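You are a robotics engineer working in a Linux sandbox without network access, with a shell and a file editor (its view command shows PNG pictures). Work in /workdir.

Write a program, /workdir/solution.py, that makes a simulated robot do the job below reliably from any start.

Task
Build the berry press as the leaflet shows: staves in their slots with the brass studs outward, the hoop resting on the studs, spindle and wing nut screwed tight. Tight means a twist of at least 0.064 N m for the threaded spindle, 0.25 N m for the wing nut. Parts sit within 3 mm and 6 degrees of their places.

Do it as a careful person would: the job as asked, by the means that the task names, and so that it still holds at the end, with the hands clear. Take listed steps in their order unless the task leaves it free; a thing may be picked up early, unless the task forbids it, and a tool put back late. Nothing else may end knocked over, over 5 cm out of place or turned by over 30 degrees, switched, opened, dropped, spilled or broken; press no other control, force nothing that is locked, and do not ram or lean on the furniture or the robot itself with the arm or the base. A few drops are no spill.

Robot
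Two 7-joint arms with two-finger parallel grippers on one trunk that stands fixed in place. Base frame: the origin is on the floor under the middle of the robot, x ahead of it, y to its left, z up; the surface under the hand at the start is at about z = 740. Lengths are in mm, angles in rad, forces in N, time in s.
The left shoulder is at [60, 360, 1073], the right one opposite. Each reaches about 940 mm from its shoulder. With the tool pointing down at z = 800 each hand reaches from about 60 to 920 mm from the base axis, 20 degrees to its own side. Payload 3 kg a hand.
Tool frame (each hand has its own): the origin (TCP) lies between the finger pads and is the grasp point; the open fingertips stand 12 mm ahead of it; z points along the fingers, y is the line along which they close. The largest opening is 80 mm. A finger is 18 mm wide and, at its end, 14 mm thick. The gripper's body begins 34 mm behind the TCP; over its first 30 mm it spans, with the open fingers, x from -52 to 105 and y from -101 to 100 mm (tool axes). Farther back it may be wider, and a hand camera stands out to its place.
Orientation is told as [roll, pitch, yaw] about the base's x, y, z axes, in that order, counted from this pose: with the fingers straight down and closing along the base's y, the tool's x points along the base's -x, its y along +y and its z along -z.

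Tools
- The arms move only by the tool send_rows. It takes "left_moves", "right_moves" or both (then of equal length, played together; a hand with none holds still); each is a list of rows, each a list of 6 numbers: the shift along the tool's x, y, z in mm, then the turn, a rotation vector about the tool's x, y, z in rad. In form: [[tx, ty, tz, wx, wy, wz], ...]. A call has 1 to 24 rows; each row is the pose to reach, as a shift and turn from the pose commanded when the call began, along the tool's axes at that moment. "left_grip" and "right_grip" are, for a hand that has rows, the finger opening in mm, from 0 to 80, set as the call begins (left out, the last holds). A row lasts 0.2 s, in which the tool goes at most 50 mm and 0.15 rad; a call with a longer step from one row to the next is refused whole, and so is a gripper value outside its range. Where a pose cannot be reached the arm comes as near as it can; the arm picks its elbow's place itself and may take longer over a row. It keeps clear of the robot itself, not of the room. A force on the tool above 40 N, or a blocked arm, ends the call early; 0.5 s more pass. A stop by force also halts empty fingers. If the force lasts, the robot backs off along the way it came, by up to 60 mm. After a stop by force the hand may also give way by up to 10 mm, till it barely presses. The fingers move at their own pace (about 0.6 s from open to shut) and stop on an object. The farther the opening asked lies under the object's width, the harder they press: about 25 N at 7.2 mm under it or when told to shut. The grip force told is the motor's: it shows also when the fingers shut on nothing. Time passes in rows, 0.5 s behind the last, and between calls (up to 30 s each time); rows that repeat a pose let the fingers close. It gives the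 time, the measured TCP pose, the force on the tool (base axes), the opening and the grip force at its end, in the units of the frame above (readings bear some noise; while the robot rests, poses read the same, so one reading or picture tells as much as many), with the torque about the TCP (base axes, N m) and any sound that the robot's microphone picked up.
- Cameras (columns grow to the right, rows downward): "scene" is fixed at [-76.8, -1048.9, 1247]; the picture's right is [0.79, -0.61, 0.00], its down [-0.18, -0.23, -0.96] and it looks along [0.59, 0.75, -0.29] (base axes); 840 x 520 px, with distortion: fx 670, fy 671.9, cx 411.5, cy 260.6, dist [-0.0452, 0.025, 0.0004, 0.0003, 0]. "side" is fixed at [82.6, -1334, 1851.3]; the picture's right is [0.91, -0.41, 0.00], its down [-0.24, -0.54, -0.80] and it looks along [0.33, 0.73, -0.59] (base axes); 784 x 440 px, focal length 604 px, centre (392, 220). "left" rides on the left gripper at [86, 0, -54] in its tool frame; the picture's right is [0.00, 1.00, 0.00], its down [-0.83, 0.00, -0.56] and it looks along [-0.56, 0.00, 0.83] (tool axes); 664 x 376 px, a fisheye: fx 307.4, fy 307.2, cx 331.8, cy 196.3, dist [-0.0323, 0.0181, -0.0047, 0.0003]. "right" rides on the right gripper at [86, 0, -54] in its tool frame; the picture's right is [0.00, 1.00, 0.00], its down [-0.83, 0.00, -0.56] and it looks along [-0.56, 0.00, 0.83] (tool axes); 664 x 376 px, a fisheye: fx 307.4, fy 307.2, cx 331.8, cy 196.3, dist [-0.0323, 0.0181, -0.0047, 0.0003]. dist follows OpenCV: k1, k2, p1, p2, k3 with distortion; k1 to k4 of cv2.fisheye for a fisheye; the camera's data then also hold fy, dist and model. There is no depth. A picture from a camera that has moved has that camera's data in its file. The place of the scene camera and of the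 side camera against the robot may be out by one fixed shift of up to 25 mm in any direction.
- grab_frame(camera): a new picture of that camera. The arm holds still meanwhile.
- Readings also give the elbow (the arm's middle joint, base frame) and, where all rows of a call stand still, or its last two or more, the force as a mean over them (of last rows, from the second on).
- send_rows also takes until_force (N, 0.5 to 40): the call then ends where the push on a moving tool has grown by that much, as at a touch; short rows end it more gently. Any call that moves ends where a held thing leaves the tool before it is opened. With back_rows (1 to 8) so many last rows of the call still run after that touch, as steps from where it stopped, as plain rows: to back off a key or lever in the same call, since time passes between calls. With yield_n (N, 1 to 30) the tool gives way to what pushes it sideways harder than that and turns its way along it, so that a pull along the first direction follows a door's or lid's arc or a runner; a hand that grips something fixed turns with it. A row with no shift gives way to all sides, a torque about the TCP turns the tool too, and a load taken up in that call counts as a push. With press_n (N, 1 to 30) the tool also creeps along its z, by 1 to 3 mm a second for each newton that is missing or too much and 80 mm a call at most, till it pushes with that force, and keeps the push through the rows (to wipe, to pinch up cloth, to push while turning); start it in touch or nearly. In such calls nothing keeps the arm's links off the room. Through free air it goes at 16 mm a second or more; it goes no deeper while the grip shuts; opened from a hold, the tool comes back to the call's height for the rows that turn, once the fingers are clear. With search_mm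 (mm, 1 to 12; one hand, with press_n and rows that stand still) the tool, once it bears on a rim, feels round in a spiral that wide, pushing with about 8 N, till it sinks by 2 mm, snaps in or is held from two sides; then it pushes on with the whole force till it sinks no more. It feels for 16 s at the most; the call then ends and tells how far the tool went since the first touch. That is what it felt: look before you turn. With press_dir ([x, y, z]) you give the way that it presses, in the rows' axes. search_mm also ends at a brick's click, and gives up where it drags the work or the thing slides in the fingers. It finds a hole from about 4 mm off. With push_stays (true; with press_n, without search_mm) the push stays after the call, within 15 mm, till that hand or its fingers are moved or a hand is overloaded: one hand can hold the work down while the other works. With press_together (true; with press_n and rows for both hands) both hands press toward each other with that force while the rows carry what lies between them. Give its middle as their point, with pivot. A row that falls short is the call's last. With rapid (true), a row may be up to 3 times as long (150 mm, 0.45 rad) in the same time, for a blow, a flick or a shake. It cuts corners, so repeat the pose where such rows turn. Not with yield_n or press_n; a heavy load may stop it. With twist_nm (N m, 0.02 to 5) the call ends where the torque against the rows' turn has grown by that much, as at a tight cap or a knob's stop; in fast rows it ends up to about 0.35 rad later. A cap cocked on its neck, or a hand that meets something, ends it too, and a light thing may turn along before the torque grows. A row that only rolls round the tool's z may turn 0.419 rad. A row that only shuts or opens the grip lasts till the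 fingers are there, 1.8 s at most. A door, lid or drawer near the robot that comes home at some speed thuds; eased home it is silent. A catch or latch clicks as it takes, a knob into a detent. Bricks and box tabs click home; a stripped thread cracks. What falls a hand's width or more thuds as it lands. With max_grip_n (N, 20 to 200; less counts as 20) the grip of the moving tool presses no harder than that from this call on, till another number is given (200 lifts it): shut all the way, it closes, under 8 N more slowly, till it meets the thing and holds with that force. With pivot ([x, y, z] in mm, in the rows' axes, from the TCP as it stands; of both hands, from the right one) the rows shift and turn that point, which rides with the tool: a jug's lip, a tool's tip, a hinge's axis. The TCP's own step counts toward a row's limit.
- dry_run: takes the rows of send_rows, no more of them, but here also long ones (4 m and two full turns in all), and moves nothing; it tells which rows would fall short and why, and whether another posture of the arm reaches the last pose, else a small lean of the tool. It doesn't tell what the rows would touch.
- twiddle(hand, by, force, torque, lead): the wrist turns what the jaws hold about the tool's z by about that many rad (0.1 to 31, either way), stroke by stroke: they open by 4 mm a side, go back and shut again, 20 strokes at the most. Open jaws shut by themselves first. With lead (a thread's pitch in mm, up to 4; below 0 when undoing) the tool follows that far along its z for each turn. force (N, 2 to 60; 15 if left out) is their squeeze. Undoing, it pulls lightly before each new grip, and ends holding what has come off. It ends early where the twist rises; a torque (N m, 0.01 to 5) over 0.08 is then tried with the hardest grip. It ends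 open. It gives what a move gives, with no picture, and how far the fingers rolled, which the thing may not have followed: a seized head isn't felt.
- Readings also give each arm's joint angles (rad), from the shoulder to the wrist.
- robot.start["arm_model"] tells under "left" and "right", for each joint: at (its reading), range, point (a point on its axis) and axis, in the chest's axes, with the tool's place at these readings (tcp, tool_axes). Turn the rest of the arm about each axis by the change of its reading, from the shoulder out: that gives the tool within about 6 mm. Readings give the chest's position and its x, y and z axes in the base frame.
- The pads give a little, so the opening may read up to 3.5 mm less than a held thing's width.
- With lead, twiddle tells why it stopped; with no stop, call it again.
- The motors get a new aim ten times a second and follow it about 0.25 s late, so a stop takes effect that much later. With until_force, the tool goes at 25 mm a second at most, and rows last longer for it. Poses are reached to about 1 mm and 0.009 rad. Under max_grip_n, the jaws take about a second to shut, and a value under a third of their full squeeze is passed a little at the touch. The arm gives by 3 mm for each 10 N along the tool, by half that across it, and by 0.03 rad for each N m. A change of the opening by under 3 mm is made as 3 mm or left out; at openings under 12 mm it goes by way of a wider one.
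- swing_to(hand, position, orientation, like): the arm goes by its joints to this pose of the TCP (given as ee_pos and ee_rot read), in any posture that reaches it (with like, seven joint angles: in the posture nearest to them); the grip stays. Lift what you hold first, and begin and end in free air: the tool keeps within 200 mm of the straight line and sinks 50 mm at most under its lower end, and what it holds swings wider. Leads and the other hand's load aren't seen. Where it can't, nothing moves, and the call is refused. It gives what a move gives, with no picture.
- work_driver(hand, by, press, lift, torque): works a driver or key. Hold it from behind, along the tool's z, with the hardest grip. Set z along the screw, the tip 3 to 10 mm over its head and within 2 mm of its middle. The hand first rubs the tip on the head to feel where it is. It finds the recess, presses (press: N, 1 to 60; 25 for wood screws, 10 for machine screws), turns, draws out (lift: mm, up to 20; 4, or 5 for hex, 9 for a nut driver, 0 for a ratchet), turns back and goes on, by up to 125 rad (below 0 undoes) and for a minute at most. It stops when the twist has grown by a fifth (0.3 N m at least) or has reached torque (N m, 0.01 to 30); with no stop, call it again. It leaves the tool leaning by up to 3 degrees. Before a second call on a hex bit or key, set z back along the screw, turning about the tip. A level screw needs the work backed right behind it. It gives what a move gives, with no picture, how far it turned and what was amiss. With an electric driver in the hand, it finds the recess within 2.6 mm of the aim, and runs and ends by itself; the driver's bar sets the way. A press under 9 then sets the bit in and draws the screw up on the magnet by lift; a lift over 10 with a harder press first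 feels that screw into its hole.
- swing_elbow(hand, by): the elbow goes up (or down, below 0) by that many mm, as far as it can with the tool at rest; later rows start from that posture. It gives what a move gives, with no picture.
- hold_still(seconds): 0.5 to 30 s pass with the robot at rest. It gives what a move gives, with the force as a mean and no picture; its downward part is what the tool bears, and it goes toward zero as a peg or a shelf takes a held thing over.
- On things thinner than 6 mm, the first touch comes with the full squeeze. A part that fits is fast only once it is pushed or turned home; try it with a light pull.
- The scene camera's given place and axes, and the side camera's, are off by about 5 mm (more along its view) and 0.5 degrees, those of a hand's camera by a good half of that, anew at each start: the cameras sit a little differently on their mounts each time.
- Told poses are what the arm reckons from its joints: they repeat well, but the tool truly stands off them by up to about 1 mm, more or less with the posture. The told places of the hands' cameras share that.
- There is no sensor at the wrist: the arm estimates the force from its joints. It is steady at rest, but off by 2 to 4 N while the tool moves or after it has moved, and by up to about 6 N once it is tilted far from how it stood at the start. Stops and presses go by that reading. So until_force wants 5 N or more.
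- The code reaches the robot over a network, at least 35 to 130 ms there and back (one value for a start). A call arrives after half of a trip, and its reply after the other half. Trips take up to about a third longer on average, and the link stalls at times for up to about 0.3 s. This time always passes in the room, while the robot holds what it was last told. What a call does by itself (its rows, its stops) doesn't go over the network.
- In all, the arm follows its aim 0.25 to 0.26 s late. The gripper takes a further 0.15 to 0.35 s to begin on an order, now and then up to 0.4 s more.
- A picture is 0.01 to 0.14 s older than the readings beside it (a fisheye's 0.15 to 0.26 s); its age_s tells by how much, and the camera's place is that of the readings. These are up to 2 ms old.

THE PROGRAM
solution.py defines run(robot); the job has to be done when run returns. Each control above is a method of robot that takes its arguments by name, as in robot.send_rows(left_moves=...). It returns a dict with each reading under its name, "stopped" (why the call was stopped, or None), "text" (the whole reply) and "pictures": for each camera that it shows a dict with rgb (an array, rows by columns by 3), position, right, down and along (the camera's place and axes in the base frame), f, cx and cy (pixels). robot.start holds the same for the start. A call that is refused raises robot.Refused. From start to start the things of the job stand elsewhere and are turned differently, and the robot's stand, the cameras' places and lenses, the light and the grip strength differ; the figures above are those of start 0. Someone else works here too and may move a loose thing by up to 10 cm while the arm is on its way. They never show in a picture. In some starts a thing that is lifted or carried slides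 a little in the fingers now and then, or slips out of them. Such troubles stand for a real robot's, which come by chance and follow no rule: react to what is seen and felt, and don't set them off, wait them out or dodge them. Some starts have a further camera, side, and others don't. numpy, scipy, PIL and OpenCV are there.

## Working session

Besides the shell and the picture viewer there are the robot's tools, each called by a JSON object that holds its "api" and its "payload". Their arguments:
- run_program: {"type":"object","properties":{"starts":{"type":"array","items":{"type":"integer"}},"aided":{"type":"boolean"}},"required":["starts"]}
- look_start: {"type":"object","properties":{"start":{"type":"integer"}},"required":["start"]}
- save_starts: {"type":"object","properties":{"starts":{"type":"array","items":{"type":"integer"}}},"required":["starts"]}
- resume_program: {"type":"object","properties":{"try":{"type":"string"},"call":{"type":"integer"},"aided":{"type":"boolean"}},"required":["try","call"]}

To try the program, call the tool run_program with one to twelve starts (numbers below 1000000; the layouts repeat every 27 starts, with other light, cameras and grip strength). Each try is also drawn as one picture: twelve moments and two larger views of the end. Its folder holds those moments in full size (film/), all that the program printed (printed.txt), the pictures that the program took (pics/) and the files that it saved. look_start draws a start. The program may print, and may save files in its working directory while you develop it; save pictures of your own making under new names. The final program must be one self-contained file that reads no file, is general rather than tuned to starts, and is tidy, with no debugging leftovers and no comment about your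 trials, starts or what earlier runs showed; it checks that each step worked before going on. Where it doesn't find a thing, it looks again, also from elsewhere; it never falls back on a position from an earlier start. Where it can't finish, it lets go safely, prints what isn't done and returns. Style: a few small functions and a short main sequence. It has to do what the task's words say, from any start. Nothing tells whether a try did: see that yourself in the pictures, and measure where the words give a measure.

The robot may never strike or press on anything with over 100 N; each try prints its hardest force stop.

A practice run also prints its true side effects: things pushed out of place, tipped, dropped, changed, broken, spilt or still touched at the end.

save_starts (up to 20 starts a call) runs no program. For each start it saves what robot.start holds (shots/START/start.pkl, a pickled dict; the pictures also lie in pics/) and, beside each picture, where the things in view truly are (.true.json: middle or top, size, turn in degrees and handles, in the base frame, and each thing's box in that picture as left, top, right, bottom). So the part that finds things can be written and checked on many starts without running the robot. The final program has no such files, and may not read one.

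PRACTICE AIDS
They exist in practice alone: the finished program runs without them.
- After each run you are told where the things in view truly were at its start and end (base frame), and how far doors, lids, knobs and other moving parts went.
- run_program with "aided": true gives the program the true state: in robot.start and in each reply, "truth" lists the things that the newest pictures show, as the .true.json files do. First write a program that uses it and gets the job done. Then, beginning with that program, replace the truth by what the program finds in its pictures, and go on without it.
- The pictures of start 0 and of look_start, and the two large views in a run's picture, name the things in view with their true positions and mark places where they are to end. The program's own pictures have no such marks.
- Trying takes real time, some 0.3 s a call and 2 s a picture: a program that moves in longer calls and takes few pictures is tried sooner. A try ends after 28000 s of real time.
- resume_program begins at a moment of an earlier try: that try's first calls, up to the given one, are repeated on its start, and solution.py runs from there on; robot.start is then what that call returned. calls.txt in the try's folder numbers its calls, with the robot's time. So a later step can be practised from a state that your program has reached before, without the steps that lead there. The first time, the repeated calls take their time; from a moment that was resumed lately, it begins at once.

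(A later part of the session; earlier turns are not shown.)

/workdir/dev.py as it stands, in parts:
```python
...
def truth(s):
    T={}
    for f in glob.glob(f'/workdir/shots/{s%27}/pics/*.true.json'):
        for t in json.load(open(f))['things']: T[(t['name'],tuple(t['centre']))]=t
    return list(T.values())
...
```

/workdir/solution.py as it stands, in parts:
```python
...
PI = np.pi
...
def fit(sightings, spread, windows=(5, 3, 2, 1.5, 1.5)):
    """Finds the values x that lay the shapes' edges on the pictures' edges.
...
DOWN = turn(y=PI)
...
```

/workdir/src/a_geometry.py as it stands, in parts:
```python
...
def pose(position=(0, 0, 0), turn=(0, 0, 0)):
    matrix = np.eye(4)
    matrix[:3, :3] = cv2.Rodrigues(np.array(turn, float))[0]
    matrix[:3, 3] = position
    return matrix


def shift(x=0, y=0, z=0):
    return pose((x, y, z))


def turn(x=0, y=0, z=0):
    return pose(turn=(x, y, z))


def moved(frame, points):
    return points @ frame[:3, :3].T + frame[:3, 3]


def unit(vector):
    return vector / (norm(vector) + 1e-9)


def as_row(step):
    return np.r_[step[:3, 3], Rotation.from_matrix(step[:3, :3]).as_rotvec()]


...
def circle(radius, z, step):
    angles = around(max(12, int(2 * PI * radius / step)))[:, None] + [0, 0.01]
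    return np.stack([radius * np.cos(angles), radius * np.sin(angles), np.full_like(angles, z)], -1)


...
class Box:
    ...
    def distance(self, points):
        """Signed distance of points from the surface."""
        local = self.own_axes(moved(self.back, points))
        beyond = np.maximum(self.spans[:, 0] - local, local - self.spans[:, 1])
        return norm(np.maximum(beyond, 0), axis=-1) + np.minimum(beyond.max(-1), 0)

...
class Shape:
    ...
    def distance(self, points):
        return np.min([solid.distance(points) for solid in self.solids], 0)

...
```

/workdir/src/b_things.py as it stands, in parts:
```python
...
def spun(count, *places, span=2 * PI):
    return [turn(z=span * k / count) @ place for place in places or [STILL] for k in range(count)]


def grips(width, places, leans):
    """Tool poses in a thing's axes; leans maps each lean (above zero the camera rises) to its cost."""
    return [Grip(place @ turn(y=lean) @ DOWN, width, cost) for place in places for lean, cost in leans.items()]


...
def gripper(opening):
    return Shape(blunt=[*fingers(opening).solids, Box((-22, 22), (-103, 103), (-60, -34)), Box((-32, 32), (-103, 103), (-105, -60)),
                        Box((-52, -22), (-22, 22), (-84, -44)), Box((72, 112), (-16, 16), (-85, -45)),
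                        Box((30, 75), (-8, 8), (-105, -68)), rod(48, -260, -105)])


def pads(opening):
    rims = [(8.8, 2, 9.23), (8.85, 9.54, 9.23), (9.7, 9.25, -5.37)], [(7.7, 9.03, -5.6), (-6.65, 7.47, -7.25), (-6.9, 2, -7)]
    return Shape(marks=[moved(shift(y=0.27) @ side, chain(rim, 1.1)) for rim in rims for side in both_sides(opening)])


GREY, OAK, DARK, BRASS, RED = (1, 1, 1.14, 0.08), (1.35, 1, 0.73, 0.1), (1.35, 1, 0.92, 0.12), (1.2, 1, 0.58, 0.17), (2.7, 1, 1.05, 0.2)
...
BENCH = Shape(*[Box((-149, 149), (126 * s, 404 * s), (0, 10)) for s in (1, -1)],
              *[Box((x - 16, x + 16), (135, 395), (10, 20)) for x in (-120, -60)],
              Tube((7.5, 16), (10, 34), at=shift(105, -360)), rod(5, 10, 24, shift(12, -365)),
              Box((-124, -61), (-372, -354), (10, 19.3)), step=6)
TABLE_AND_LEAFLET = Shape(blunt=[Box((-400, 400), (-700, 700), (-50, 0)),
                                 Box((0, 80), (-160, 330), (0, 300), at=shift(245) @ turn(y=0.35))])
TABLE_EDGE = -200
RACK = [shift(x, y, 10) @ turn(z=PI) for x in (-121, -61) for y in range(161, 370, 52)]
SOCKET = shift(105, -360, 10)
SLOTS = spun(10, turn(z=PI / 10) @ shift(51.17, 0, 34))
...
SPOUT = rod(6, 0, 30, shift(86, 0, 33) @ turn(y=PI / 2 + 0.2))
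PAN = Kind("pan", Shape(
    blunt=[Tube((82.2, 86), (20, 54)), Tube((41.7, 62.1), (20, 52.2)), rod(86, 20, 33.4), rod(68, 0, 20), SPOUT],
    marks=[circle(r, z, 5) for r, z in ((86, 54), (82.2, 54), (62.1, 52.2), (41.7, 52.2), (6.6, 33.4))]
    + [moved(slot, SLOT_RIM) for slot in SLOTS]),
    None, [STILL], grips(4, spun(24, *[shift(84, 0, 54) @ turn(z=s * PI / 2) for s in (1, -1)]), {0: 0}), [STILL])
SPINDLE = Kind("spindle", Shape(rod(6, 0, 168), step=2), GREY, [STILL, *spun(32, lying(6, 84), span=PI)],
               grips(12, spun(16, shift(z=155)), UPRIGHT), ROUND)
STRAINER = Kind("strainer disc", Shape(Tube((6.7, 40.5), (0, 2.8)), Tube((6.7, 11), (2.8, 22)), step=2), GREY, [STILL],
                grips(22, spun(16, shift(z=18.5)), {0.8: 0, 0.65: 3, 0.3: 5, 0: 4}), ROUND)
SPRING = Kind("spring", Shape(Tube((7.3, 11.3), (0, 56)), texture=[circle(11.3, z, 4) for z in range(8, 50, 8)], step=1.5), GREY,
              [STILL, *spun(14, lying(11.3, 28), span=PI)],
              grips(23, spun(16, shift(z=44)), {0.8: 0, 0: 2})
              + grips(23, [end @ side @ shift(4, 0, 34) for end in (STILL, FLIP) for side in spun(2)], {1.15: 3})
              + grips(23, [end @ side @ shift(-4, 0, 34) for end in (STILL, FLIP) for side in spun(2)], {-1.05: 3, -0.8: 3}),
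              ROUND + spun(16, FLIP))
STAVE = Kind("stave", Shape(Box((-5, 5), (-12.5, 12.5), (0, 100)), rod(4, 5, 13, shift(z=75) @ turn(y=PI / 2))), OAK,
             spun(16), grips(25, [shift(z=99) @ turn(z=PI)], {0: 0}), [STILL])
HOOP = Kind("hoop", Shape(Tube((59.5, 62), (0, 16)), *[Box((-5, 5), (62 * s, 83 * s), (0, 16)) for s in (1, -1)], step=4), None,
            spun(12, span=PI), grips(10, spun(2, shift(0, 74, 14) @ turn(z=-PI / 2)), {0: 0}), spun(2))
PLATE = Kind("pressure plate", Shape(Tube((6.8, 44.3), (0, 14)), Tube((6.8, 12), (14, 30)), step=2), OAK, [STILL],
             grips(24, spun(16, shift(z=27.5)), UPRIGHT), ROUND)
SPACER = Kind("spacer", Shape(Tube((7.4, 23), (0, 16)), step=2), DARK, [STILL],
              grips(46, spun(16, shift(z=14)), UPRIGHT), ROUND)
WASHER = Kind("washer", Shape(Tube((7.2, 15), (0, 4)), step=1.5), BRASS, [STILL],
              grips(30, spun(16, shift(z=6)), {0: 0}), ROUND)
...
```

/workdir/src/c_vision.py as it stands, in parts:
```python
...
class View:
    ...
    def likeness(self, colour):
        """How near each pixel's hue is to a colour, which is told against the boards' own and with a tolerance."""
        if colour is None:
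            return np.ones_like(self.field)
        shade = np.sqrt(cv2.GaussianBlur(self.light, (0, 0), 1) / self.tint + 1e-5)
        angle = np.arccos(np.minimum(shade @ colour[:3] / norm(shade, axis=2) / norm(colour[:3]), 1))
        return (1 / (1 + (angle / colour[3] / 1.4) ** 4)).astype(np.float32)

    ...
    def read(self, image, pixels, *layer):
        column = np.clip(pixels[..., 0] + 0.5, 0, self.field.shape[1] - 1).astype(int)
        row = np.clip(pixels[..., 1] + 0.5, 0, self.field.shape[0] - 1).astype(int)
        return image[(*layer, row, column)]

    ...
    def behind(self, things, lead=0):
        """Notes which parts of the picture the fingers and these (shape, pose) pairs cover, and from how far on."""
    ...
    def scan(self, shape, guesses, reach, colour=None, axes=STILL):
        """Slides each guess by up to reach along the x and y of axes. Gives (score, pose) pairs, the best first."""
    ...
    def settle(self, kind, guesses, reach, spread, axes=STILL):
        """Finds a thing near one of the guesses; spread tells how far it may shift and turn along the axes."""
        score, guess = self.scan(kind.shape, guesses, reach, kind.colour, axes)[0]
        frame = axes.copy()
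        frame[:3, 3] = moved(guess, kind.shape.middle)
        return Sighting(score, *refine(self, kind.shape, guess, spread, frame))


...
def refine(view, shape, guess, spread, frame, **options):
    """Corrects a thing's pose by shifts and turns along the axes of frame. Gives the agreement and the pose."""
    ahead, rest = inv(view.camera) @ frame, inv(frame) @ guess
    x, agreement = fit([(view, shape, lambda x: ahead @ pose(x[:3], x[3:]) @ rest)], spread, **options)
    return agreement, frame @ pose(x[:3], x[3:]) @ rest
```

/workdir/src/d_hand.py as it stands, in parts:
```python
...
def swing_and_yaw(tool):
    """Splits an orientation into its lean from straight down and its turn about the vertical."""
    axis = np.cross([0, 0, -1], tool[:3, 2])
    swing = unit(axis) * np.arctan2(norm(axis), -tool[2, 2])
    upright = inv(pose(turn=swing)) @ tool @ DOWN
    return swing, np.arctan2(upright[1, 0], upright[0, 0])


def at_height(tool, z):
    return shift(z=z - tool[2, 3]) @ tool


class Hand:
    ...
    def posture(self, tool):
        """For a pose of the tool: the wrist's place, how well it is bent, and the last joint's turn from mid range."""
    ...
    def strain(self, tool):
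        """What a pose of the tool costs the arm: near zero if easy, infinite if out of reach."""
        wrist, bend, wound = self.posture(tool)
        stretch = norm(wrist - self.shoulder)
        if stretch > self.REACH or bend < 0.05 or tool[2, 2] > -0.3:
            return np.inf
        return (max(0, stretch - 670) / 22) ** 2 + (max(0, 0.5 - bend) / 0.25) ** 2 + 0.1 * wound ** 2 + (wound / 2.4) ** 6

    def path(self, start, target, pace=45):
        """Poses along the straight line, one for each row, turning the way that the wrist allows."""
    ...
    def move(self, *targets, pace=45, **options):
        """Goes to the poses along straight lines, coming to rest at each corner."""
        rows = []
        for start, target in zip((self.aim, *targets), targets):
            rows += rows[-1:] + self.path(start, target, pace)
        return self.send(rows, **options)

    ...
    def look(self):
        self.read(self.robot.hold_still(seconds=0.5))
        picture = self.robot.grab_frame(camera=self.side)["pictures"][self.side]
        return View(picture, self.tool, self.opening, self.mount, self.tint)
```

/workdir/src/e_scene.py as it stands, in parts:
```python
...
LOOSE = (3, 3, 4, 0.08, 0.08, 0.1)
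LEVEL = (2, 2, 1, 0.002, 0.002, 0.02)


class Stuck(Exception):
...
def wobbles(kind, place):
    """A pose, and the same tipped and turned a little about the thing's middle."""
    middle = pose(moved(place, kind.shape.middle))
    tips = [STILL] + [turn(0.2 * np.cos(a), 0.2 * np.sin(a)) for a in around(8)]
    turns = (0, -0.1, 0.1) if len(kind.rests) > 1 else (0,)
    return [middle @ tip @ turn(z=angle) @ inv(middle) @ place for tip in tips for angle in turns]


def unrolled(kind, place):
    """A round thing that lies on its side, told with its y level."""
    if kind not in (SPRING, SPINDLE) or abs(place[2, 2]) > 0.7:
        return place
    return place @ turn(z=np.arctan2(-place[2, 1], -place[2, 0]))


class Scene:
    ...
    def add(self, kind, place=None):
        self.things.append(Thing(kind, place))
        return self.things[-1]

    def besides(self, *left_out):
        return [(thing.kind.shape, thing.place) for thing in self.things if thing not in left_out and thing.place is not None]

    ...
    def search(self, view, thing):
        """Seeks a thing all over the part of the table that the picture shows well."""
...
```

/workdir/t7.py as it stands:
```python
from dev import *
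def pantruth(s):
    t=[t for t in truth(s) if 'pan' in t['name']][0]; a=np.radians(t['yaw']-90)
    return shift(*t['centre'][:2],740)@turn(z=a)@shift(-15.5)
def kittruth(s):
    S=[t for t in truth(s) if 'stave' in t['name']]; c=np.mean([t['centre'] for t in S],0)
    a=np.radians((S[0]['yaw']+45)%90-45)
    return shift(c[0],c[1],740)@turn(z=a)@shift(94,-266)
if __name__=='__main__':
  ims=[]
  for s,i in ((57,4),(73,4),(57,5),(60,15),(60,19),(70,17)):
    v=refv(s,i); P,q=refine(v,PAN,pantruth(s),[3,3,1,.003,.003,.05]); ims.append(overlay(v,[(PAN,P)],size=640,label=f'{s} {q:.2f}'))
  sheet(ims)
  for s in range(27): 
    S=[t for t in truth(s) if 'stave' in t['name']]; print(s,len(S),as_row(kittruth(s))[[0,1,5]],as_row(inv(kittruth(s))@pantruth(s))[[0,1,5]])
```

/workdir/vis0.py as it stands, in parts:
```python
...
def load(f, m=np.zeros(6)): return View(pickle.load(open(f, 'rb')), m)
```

View /workdir/v/a.png

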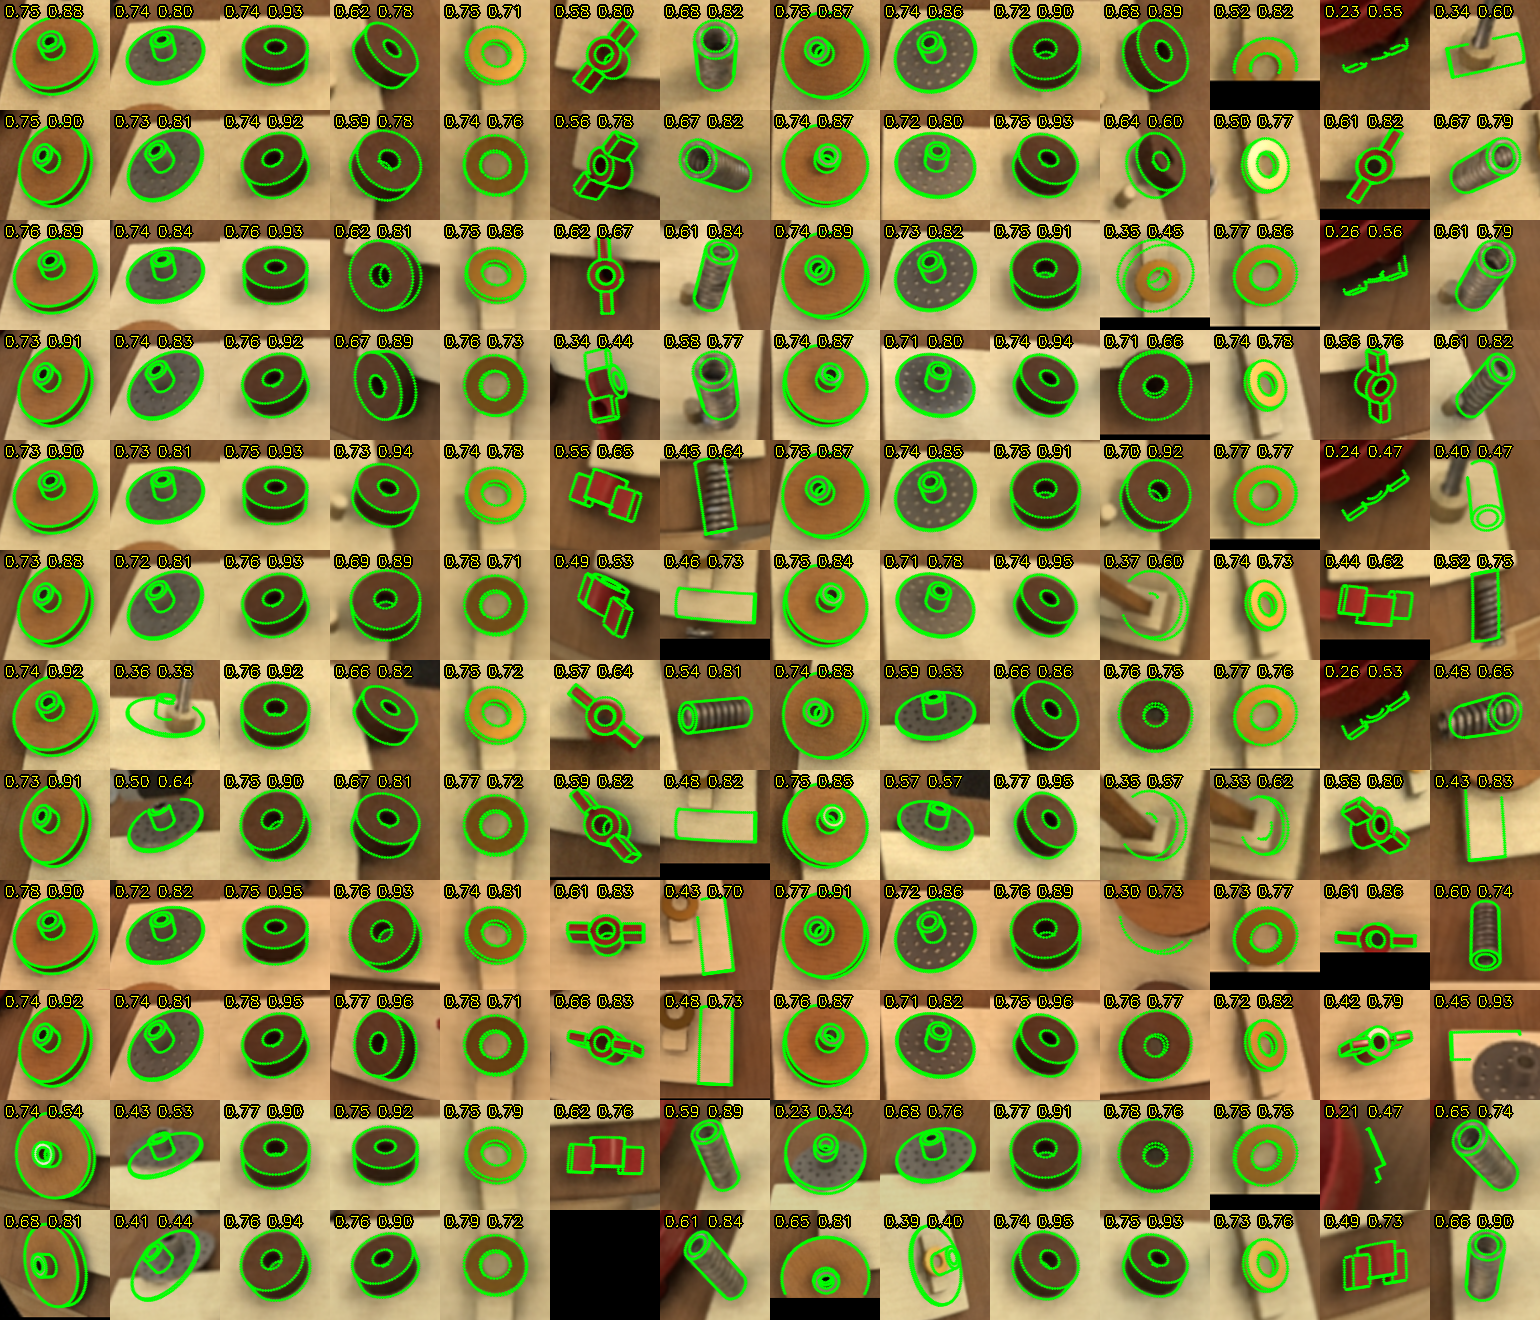

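```bash
cd /workdir; python3 - <<'E'
s=open('/workdir/src/b_things.py').read()
s=s.replace("texture=[circle(11.3, z, 4) for z in range(8, 50, 8)]","texture=[circle(11.3, z, 2.5) for z in range(6, 52, 5)]")
s=s.replace("grips(10, spun(2, shift(0, 74, 14) @ turn(z=-PI / 2)), {0: 0})","grips(10, spun(2, shift(0, 74, 14) @ turn(z=-PI / 2)), {0: 0, -0.25: 1.5, 0.25: 1.5})")
open('/workdir/src/b_things.py','w').write(s)
s=open('/workdir/src/e_scene.py').read().rstrip('\n')+'\n'
s+='''
    def follow(self, view, thing):
        """Corrects a thing's pose from a picture. Tells whether it still is about where it was."""
        guesses, spread = ([thing.place], LEVEL) if thing is self.pan else (wobbles(thing.kind, thing.place), LOOSE)
        seen = view.behind(self.besides(thing)).settle(thing.kind, guesses, 12, spread)
        if seen.agreement > 0.5:
            thing.place = unrolled(thing.kind, seen.place)
        return seen.agreement > 0.5

    def route(self, hand, start, target, carried=None, hold=None):
        """Poses that lead up, across and down, over everything on the way."""
        points = gripper(80).points if carried is None else np.vstack([gripper(80).points, moved(hold, carried.kind.shape.points)])
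        way = [start] + hand.path(start, target)
        hang = max(-(points @ row[2, :3]).min() for row in way)
        tops = [moved(place, shape.points)[:, 2].max() for shape, place in self.besides(carried)
                if min(norm((row - place)[:2, 3]) for row in way) < 190]
        height = max(tops + [self.bench[2, 3] + 90]) + 15 + hang
        return [at_height(tool, max(height, tool[2, 3])) for tool in (start, target)] + [target]

    def go(self, hand, target, carried=None, hold=None, grip=None):
        """Takes a hand to a pose, after the other one has made room. Tells why that was cut short, if it was."""
        for idle in self.hands:
            if idle is not hand and norm((idle.aim - idle.home)[:3, 3]) > 20:
                idle.move(*self.route(idle, idle.aim, idle.home))
        step = as_row(inv(hand.aim) @ target)
        if norm(step[:3]) < 20 and norm(step[3:]) < 0.15:
            return hand.move(target, grip=grip)
        up, *onward = self.route(hand, hand.aim, target, carried, hold)
        return hand.move(up) or hand.move(*onward, grip=grip)

    def look_at(self, point, height=255):
        """Takes a picture of a point of the table with the hand that has it easier."""
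        hand = min(self.hands, key=lambda hand: norm(point - hand.shoulder))
        way = (point - hand.shoulder)[:2]
        x, y = hand.shoulder[:2] + unit(way) * np.clip(norm(way) - 50, 400, 740)
        self.go(hand, shift(x, y, self.bench[2, 3] + height) @ turn(z=np.arctan2(way[1], way[0])) @ DOWN, grip=80)
        return hand.look()

    def find(self, things, first=()):
        """Looks from one place after another till all the things are found; doubtful finds get a closer look."""
        spots = [*first, *[moved(self.bench, np.array([x, y, 0])) for x, y in SURVEY]]
        spots, doubts = [(spot, 255) for spot in spots], []
        for thing in things:
            thing.place = None
        while missing := [thing for thing in things if thing.place is None]:
            if not spots:
                raise Stuck(f"the {missing[0].kind.name} is nowhere to be seen")
            view = self.look_at(*spots.pop(0))
            for thing in missing:
                seen = self.search(view, thing)
                if seen.score > 0.53 and seen.agreement > 0.55:
                    thing.place = unrolled(thing.kind, seen.place)
                elif seen.score > 0.42 and all(norm(seen.place[:3, 3] - doubt) > 40 for doubt in doubts):
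                    doubts.append(seen.place[:3, 3])
                    spots.insert(1, (doubts[-1], 170))

    def measure_mount(self, hand):
        """Finds how a camera sits on its hand from where it sees the finger pads."""
        view = hand.look()
        shape = pads(hand.opening)
        guess = view.scan(shape, [view.tool @ shift(z=z) for z in range(-16, 17)], 16, axes=view.tool)[0][1]
        agreement, place = refine(view, shape, guess, (3, 3, 3, 0.005, 0.005, 0.005), view.camera)
        if agreement < 0.6:
            raise Stuck(f"the {hand.side} camera does not show the fingers")
        hand.mount = inv(place) @ view.camera
        view.camera = view.tool @ hand.mount
        return view

    def find_bench(self, hand):
        """Finds the two boards, and measures their colour as this hand's camera shows it."""
        for x, y in ((600, 280), (660, 150), (600, 400)):
            hand.move(at_height(hand.home, hand.aim[2, 3]), pose(hand.shoulder * (1, 0, 1) + (x, hand.sign * (360 - y), -50)) @ DOWN)
            view = hand.look().behind([])
            guesses = [shift(x, y, 740) @ turn(z=angle) for x in (680, 780) for y in range(-200, 201, 100)
                       for angle in np.arange(-0.15, 0.16, 0.03)]
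            guess = view.scan(BENCH, guesses, 50)[0][1]
            agreement, place = refine(view, BENCH, guess, (5, 5, 3, 0.001, 0.001, 0.03), guess, windows=(8, 5, 3, 2, 1.5))
            if agreement > 0.5:
                self.bench = place
                shades = view.at(view.light, moved(place, BENCH.core))[view.at(view.depth, moved(place, BENCH.core)) > 1000]
                hand.tint = np.median(shades / shades[:, 1:2], 0)
                return
        raise Stuck("the boards are nowhere to be seen")

    def find_pan(self, point):
        """Finds the pan: first its middle, then its slots, then which way the spout points."""
        for offset in ((-60, 0, 0), (-60, 90, 0), (-60, -90, 0), (-170, 0, 0)):
            view = self.look_at(point + offset).behind(self.besides(self.pan))
            guesses = [self.bench @ shift(x, y) for x in range(-140, 200, 60) for y in range(-120, 121, 60)]
            middle = view.scan(PAN.shape, guesses, 30)[0][1]
            seen = view.settle(PAN, [middle @ twist for twist in spun(12, span=PI / 5)], 4, LEVEL)
            if seen.agreement > 0.6 and seen.score > 0.5:
                grey = lambda place: view.at(view.likeness(GREY), moved(place, SPOUT.at[:3, 3] + np.outer(range(6, 26), SPOUT.at[:3, 2]))).mean()
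                self.pan.place = max((seen.place @ twist for twist in spun(10)),
                                     key=lambda place: grey(place) - max(grey(place @ shift(y=side)) for side in (14, -14)))
                return
        raise Stuck("the pan is nowhere to be seen")

    def calibrate(self, hand, own_pads):
        """Sets a camera's mount exactly: seen from three sides, the pan has to come out in one place."""
        views = []
        for yaw in (0.3, -0.9, -2.1):
            self.go(hand, pose(self.pan.place[:3, 3] + (0, 0, 190)) @ turn(z=hand.sign * yaw) @ shift(-45) @ DOWN, grip=80)
            views.append(hand.look())
            if not self.follow(views[-1], self.pan):
                raise Stuck("the pan is not where it was")
        camera = lambda x: inv(hand.mount @ pose(x[:3], x[3:6]))
        pan = lambda x: self.pan.place @ pose(x[6:9], x[9:])
        x, _ = fit([(own_pads, pads(80), camera)] + [(view, PAN.shape, lambda x, view=view: camera(x) @ inv(view.tool) @ pan(x)) for view in views],
                   (2, 2, 2, 0.005, 0.005, 0.005, 2, 2, 2, 0.001, 0.001, 0.02))
        hand.mount, self.pan.place = inv(camera(x)), pan(x)


'''
s=s.replace("LEVEL = (2, 2, 1, 0.002, 0.002, 0.02)\n","LEVEL = (2, 2, 1, 0.0005, 0.0005, 0.02)\nSURVEY = (-100, -265), (70, -265), (-90, 265), (70, 265), (-130, -430), (100, -430), (-130, -60), (120, -90), (-110, 430), (100, 90)\n")
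open('/workdir/src/e_scene.py','w').write(s)
E
cat > src/f_plan.py <<'E'
# ---------------------------------------------------------------- choosing grips

Plan = collections.namedtuple("Plan", "cost hand thing grip goal")
PLAY = 14
HOVER = shift(z=-50)


def floor_gap(scene, tool, opening):
    points = moved(inv(scene.bench) @ tool, gripper(opening).points)
    return min(BENCH.distance(points).min(), TABLE_AND_LEAFLET.distance(points).min())


def room(scene, hand, tool, opening, thing):
    """How far gripper and wrist stay from everything but that thing."""
    near = [(shape, place) for shape, place in scene.besides(thing) if norm((place - tool)[:3, 3]) < 380]
    wrist = hand.posture(tool)[0]
    wrist_gaps = [shape.distance(moved(inv(place), wrist)) - 68 for shape, place in near + [(TABLE_AND_LEAFLET, scene.bench)]]
    return min(gap(gripper(opening), tool, near), *wrist_gaps)


def crowding(scene, hand, tool, opening, thing):
    """What it costs to have the hand there: zero if it is well clear, infinite if it would bump into something."""
    floor = floor_gap(scene, tool, opening)
    free = room(scene, hand, tool, opening, thing) if floor > -4 else 0
    return np.inf if free < 0.8 else 4 * max(0, 1 - free / 14) ** 2 + 0.5 * max(0, 1 - floor) ** 2


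def best_plan(scene, things, goals, hands=None):
    """The cheapest way to take one of the things to one of the goals, or None."""
    options = []
    for hand, thing in itertools.product(hands or scene.hands, things):
        for number, grip in enumerate(thing.kind.grips):
            cost = grip.cost + hand.strain(thing.place @ grip.tool) + norm((hand.aim - thing.place @ grip.tool)[:3, :3]) / 8
            if cost < np.inf:
                options += [(cost + hand.strain(goal @ grip.tool), hand, thing, number, goal) for goal in goals]

    @functools.cache
    def taking(hand, thing, number):
        grip = thing.kind.grips[number]
        tool = thing.place @ grip.tool
        cost = crowding(scene, hand, tool, grip.width + PLAY, thing)
        return cost if cost == np.inf else cost + crowding(scene, hand, tool @ HOVER, grip.width + PLAY, thing)

    best = Plan(np.inf, *[None] * 4)
    for cost, hand, thing, number, goal in sorted(options, key=lambda option: option[0]):
        grip = thing.kind.grips[number]
        if cost >= best.cost:
            break
        if cost + taking(hand, thing, number) < best.cost:
            corners = scene.route(hand, thing.place @ grip.tool, goal @ grip.tool, thing, inv(grip.tool))[:2]
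            cost += taking(hand, thing, number) + sum(hand.strain(corner) for corner in corners) / 4
            if cost < best.cost:
                cost += crowding(scene, hand, goal @ grip.tool, grip.width + PLAY, thing)
                best = min(best, Plan(cost, hand, thing, grip, goal), key=lambda plan: plan.cost)
    return best if best.hand else None


def work_place(scene):
    """Where on the table the pan is best within reach of both hands, and can be drawn to without touching anything."""
    start = scene.pan.place
    others = scene.besides(scene.pan)

    def stretch(spot):
        left, right = [norm((spot[:3, 3] - hand.shoulder)[:2]) for hand in scene.hands]
        return (max(left + 50, right) - 600) + abs(moved(inv(scene.bench), spot[:3, 3])[1]) / 4

    spots = [scene.bench @ shift(x, y) for x in range(TABLE_EDGE + 85, 100, 12) for y in range(-36, 37, 12)]
    for spot in sorted(spots, key=stretch):
        way = (spot - start)[:3, 3] * (1, 1, 0)
        if all(gap(PAN.shape, pose(way * share) @ start, others) > margin for share, margin in ((1, 18), (0.8, 12), (0.6, 10), (0.4, 6), (0.2, 3))):
            return pose(way) @ start
    return start


E
cat > t14.py <<'E'
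from t7 import *
class FakeRobot:
    def __init__(s,n): s.start=pickle.load(open(f'shots/{n}/start.pkl','rb'))
def truescene(n):
    sc=Scene(FakeRobot(n)); sc.bench=kittruth(n)@shift(1,.8); sc.pan.place=pantruth(n); P={}
    for h in sc.hands: h.aim=h.home
    P['spindle']=sc.add(SPINDLE,sc.bench@SOCKET); P['staves']=[sc.add(STAVE,sc.bench@r) for r in RACK]
    P['washer']=sc.add(WASHER,sc.bench@shift(-93.5,-363,19.3))
    for t in truth(n):
        for nm,k in (('spacer',SPACER),('plate',PLATE),('spring',SPRING),('hoop',HOOP),('disc',STRAINER)):
            if nm in t['name']:
                R=turn(z=np.radians(t['yaw']+90))
                if t['tilt']>60: R=R@turn(y=PI/2)
                c=np.array(t['centre'],float); c[2]+=3*(0<t['tilt']<60)
                P[nm]=sc.add(k,pose(c)@R@pose(-k.shape.middle))
    return sc,P
def desc(p):
    if p is None: return 'NONE'
    sw=lambda T:round(norm(swing_and_yaw(T)[0]),2)
    return f'{p.hand.side[0]}{p.cost:.1f}/{sw(p.thing.place@p.grip.tool)}'
if __name__=='__main__':
  for n in [int(a) for a in sys.argv[1:]] or range(27):
    sc,P=truescene(n); t=time.time(); W=work_place(sc); out=[str(np.round((inv(sc.bench)@W)[:2,3]))]
    out.append('pan '+desc(best_plan(sc,[sc.pan],[W]))); sc.pan.place=W
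    def do(nm,goal,entry):
        th=P[nm]; p=best_plan(sc,[th],[W@shift(z=entry-5)@tw for tw in th.kind.twins]); th.place=W@shift(z=goal); out.append(nm+' '+desc(p))
    do('spindle',21.6,33.4); do('disc',33.4,189.6); do('spring',55.4,189.6)
    left=P['staves'][:]; o=[]
    for slot in sorted(SLOTS,key=lambda s:-norm((W@s)[:3,3]-sc.hands[0].shoulder)):
        p=best_plan(sc,left,[W@slot@shift(z=14)]); o.append(desc(p).split('/')[0])
        if p: left.remove(p.thing); p.thing.place=W@slot
    out.append(' '.join(o)); do('hoop',113,134); do('plate',111,189.6); do('spacer',141,189.6); do('washer',173,189.6)
    print(n,' | '.join(out),f'{time.time()-t:.0f}s',flush=True)
E
python3 t14.py
```

```text
0 [-115.   36.] | pan r1.4/0.0 | spindle r1.1/0.25 | disc r0.5/0.8 | spring r3.5/1.99 | r5.5 r5.5 l5.2 r6.0 l5.0 l6.8 l4.9 l4.0 l4.9 l3.6 | hoop l0.8/0.0 | plate r0.2/0.0 | spacer r1.1/0.25 | washer r0.1/0.0 4s
1 [-115.    0.] | pan l0.2/0.0 | spindle r0.6/0.0 | disc r1.0/0.8 | spring r0.2/0.8 | l6.7 l5.4 l10.4 l5.0 l8.4 l4.9 l6.0 l3.4 l5.2 l4.0 | hoop l0.9/0.0 | plate r0.1/0.0 | spacer r1.1/0.25 | washer r0.1/0.0 4s
2 [-115.   36.] | pan l0.5/0.0 | spindle r1.1/0.25 | disc r2.2/0.8 | spring r4.1/1.15 | r5.9 l8.5 l5.2 l10.4 l5.0 l6.7 l4.9 l3.9 l4.9 l4.1 | hoop l0.8/0.0 | plate r0.1/0.0 | spacer r0.1/0.0 | washer r0.1/0.0 4s
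3 [-115.   36.] | pan l3.1/0.0 | spindle r1.1/0.25 | disc r1.0/0.8 | spring r0.3/0.8 | l6.3 l9.2 l5.3 l9.4 l5.0 l6.3 l4.9 l4.3 l4.9 l4.0 | hoop l1.3/0.0 | plate r0.1/0.0 | spacer r1.1/0.25 | washer r0.1/0.0 4s
4 [-115.    0.] | pan l0.2/0.0 | spindle r1.3/0.25 | disc r3.0/0.8 | spring r0.3/0.8 | l6.2 l8.8 l5.3 l9.8 l5.0 l6.4 l4.9 l3.8 l4.9 l4.0 | hoop l2.4/0.0 | plate r0.1/0.0 | spacer r1.9/0.25 | washer r0.1/0.0 3s
5 [-115.   36.] | pan r0.2/0.0 | spindle r1.1/0.25 | disc r0.9/0.8 | spring r0.2/0.8 | r5.4 r5.2 l5.4 r5.1 l5.0 r5.4 l3.4 l5.4 l4.9 l3.6 | hoop l0.8/0.0 | plate r0.1/0.0 | spacer r1.1/0.25 | washer r0.0/0.0 3s
6 [-115.   36.] | pan r3.8/0.0 | spindle r1.1/0.25 | disc r1.0/0.8 | spring r5.4/2.09 | l6.0 r6.5 l5.2 l10.5 l5.0 l6.7 l4.9 l3.9 l4.9 l4.1 | hoop l1.4/0.0 | plate r0.1/0.0 | spacer r1.1/0.25 | washer r0.1/0.0 2s
7 [-115.   36.] | pan r0.9/0.0 | spindle r1.1/0.25 | disc r2.5/0.8 | spring r3.6/1.15 | r5.5 r6.8 l5.2 l10.3 l5.0 l6.6 l3.4 l5.4 l4.9 l4.1 | hoop l1.0/0.0 | plate r0.2/0.0 | spacer r2.2/0.25 | washer r0.1/0.0 3s
8 [-115.   36.] | pan r0.2/0.0 | spindle r1.1/0.25 | disc r0.8/0.8 | spring r0.2/0.8 | r5.2 r5.6 r5.2 l6.8 r5.6 l5.0 l4.1 l4.9 l5.1 l3.5 | hoop l6.8/0.25 | plate r0.1/0.0 | spacer r1.1/0.25 | washer r0.1/0.0 2s
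9 [-115.   36.] | pan r0.3/0.0 | spindle r1.1/0.25 | disc r0.5/0.8 | spring r0.3/0.8 | r5.5 r5.6 l5.2 r6.4 l5.0 l6.6 l4.9 l3.9 l4.9 l3.5 | hoop l0.8/0.0 | plate r0.1/0.0 | spacer r1.1/0.25 | washer r0.1/0.0 2s
10 [-115.   36.] | pan r0.3/0.0 | spindle r1.1/0.25 | disc r1.0/0.8 | spring r0.2/0.8 | l6.1 r6.5 l5.2 l10.4 l5.0 l6.7 l4.9 l3.9 l4.9 l4.1 | hoop l4.8/0.0 | plate r0.1/0.0 | spacer r1.1/0.25 | washer r0.1/0.0 2s
11 [-115.   36.] | pan r0.5/0.0 | spindle r1.1/0.25 | disc r0.6/0.8 | spring r3.5/1.99 | r5.4 r5.9 l5.3 r6.9 l5.0 l6.3 l4.9 l3.8 l4.9 l3.5 | hoop l0.8/0.0 | plate r0.2/0.0 | spacer r1.1/0.25 | washer r0.1/0.0 2s
12 [-115.    0.] | pan l0.2/0.0 | spindle r1.1/0.25 | disc r1.4/0.8 | spring r0.3/0.8 | l5.9 l8.2 l5.2 l10.8 l5.0 l6.8 l4.9 l4.0 l4.9 l4.0 | hoop l0.8/0.0 | plate r0.1/0.0 | spacer r0.1/0.0 | washer r0.1/0.0 2s
13 [-115.    0.] | pan l0.6/0.0 | spindle r1.1/0.25 | disc r1.4/0.8 | spring r0.2/0.8 | l6.2 l8.9 l5.3 l9.7 l5.0 l6.4 l4.9 l3.8 l4.9 l4.0 | hoop l0.8/0.0 | plate r0.1/0.0 | spacer r0.1/0.0 | washer r0.1/0.0 2s
14 [-115.   36.] | pan r0.3/0.0 | spindle r1.1/0.25 | disc r0.6/0.8 | spring r0.3/0.8 | r5.5 r5.6 l5.2 r6.3 l5.0 l6.9 l4.9 l4.0 l4.9 l3.6 | hoop l0.8/0.0 | plate r0.1/0.0 | spacer r1.1/0.25 | washer r0.1/0.0 2s
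15 [-115.   36.] | pan r0.3/0.0 | spindle r1.1/0.25 | disc r1.4/0.8 | spring r0.2/0.8 | r5.5 r5.8 l5.2 r6.7 l5.0 l6.6 l4.9 l3.9 l4.9 l3.5 | hoop l0.8/0.0 | plate r0.1/0.0 | spacer r1.2/0.0 | washer r0.1/0.0 3s
16 [-115.   36.] | pan r0.3/0.0 | spindle r1.1/0.25 | disc r0.9/0.8 | spring NONE | r5.9 l9.4 l5.3 l9.2 l5.0 l6.2 l4.9 l3.8 l4.9 l4.0 | hoop l0.8/0.0 | plate r0.1/0.0 | spacer r1.1/0.25 | washer r0.1/0.0 3s
17 [-115.   36.] | pan r0.4/0.0 | spindle r1.1/0.25 | disc r0.9/0.8 | spring r3.4/2.09 | r5.8 l8.5 l5.2 l10.3 l5.0 l6.6 l4.9 l3.9 l4.9 l4.1 | hoop l2.2/0.0 | plate r0.1/0.0 | spacer r1.1/0.25 | washer r0.1/0.0 3s
18 [-115.   12.] | pan l0.2/0.0 | spindle r1.1/0.25 | disc r0.5/0.8 | spring r3.4/1.15 | l6.3 l9.3 l5.3 l9.3 l5.0 l6.3 l4.9 l4.3 l4.9 l4.0 | hoop l0.8/0.0 | plate r0.2/0.0 | spacer r1.1/0.0 | washer r0.1/0.0 3s
19 [-115.   12.] | pan l0.2/0.0 | spindle r1.1/0.25 | disc r4.7/0.8 | spring r0.4/0.8 | l6.1 l8.7 l5.3 l10.1 l5.0 l6.5 l4.9 l4.4 l4.9 l4.0 | hoop l0.8/0.0 | plate r0.2/0.0 | spacer r1.1/0.25 | washer r0.1/0.0 2s
20 [-115.   24.] | pan l0.2/0.0 | spindle r1.1/0.25 | disc r0.9/0.8 | spring r3.4/1.15 | l6.4 l9.5 l5.3 l9.1 l5.0 l6.2 l4.9 l4.2 l4.8 l3.9 | hoop l0.9/0.0 | plate l0.3/0.0 | spacer r1.7/0.25 | washer r0.8/0.0 2s
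21 [-115.   36.] | pan r0.2/0.0 | spindle r1.8/0.25 | disc r0.8/0.8 | spring r0.2/0.8 | r5.2 r5.5 r5.2 l5.5 r5.6 l5.0 l4.0 l4.9 l5.1 l3.5 | hoop l0.8/0.0 | plate r0.1/0.0 | spacer r1.1/0.25 | washer r0.0/0.0 3s
22 [-115.   36.] | pan r0.3/0.0 | spindle r1.2/0.25 | disc r0.8/0.8 | spring r0.2/0.8 | r5.4 l5.9 l11.8 l5.2 l7.2 l5.0 l5.6 l3.4 l5.1 l4.0 | hoop l2.4/0.0 | plate r0.1/0.0 | spacer r1.1/0.25 | washer r0.1/0.0 4s
23 [-115.   36.] | pan r0.6/0.0 | spindle r1.2/0.25 | disc r0.6/0.8 | spring r0.4/0.8 | r5.4 r6.6 l5.3 l9.7 l5.0 l6.4 l3.4 l5.3 l4.9 l4.1 | hoop l1.1/0.0 | plate r0.1/0.0 | spacer r1.1/0.25 | washer r0.1/0.0 2s
24 [-115.   36.] | pan r0.2/0.0 | spindle r1.1/0.25 | disc r0.5/0.8 | spring r0.2/0.8 | r5.2 r5.6 r5.1 r7.1 r6.6 l5.1 l5.6 l3.4 l5.1 l3.4 | hoop l7.5/0.25 | plate r0.1/0.0 | spacer r1.1/0.25 | washer r0.1/0.0 2s
25 [-115.   36.] | pan r0.3/0.0 | spindle r1.1/0.25 | disc r0.5/0.8 | spring r0.2/0.8 | r5.5 r5.2 l5.2 r5.1 l5.0 r5.6 l3.4 l5.5 l4.9 l3.6 | hoop l0.8/0.0 | plate r0.2/0.0 | spacer r0.9/0.0 | washer r0.1/0.0 3s
26 [-115.   36.] | pan r0.2/0.0 | spindle r1.7/0.25 | disc r0.5/0.8 | spring r3.4/1.05 | r5.2 r5.6 r5.1 l6.1 r5.1 l5.0 r4.0 l4.9 l5.2 l3.5 | hoop l0.8/0.0 | plate r0.1/0.0 | spacer r1.1/0.25 | washer r0.0/0.0 3s
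```

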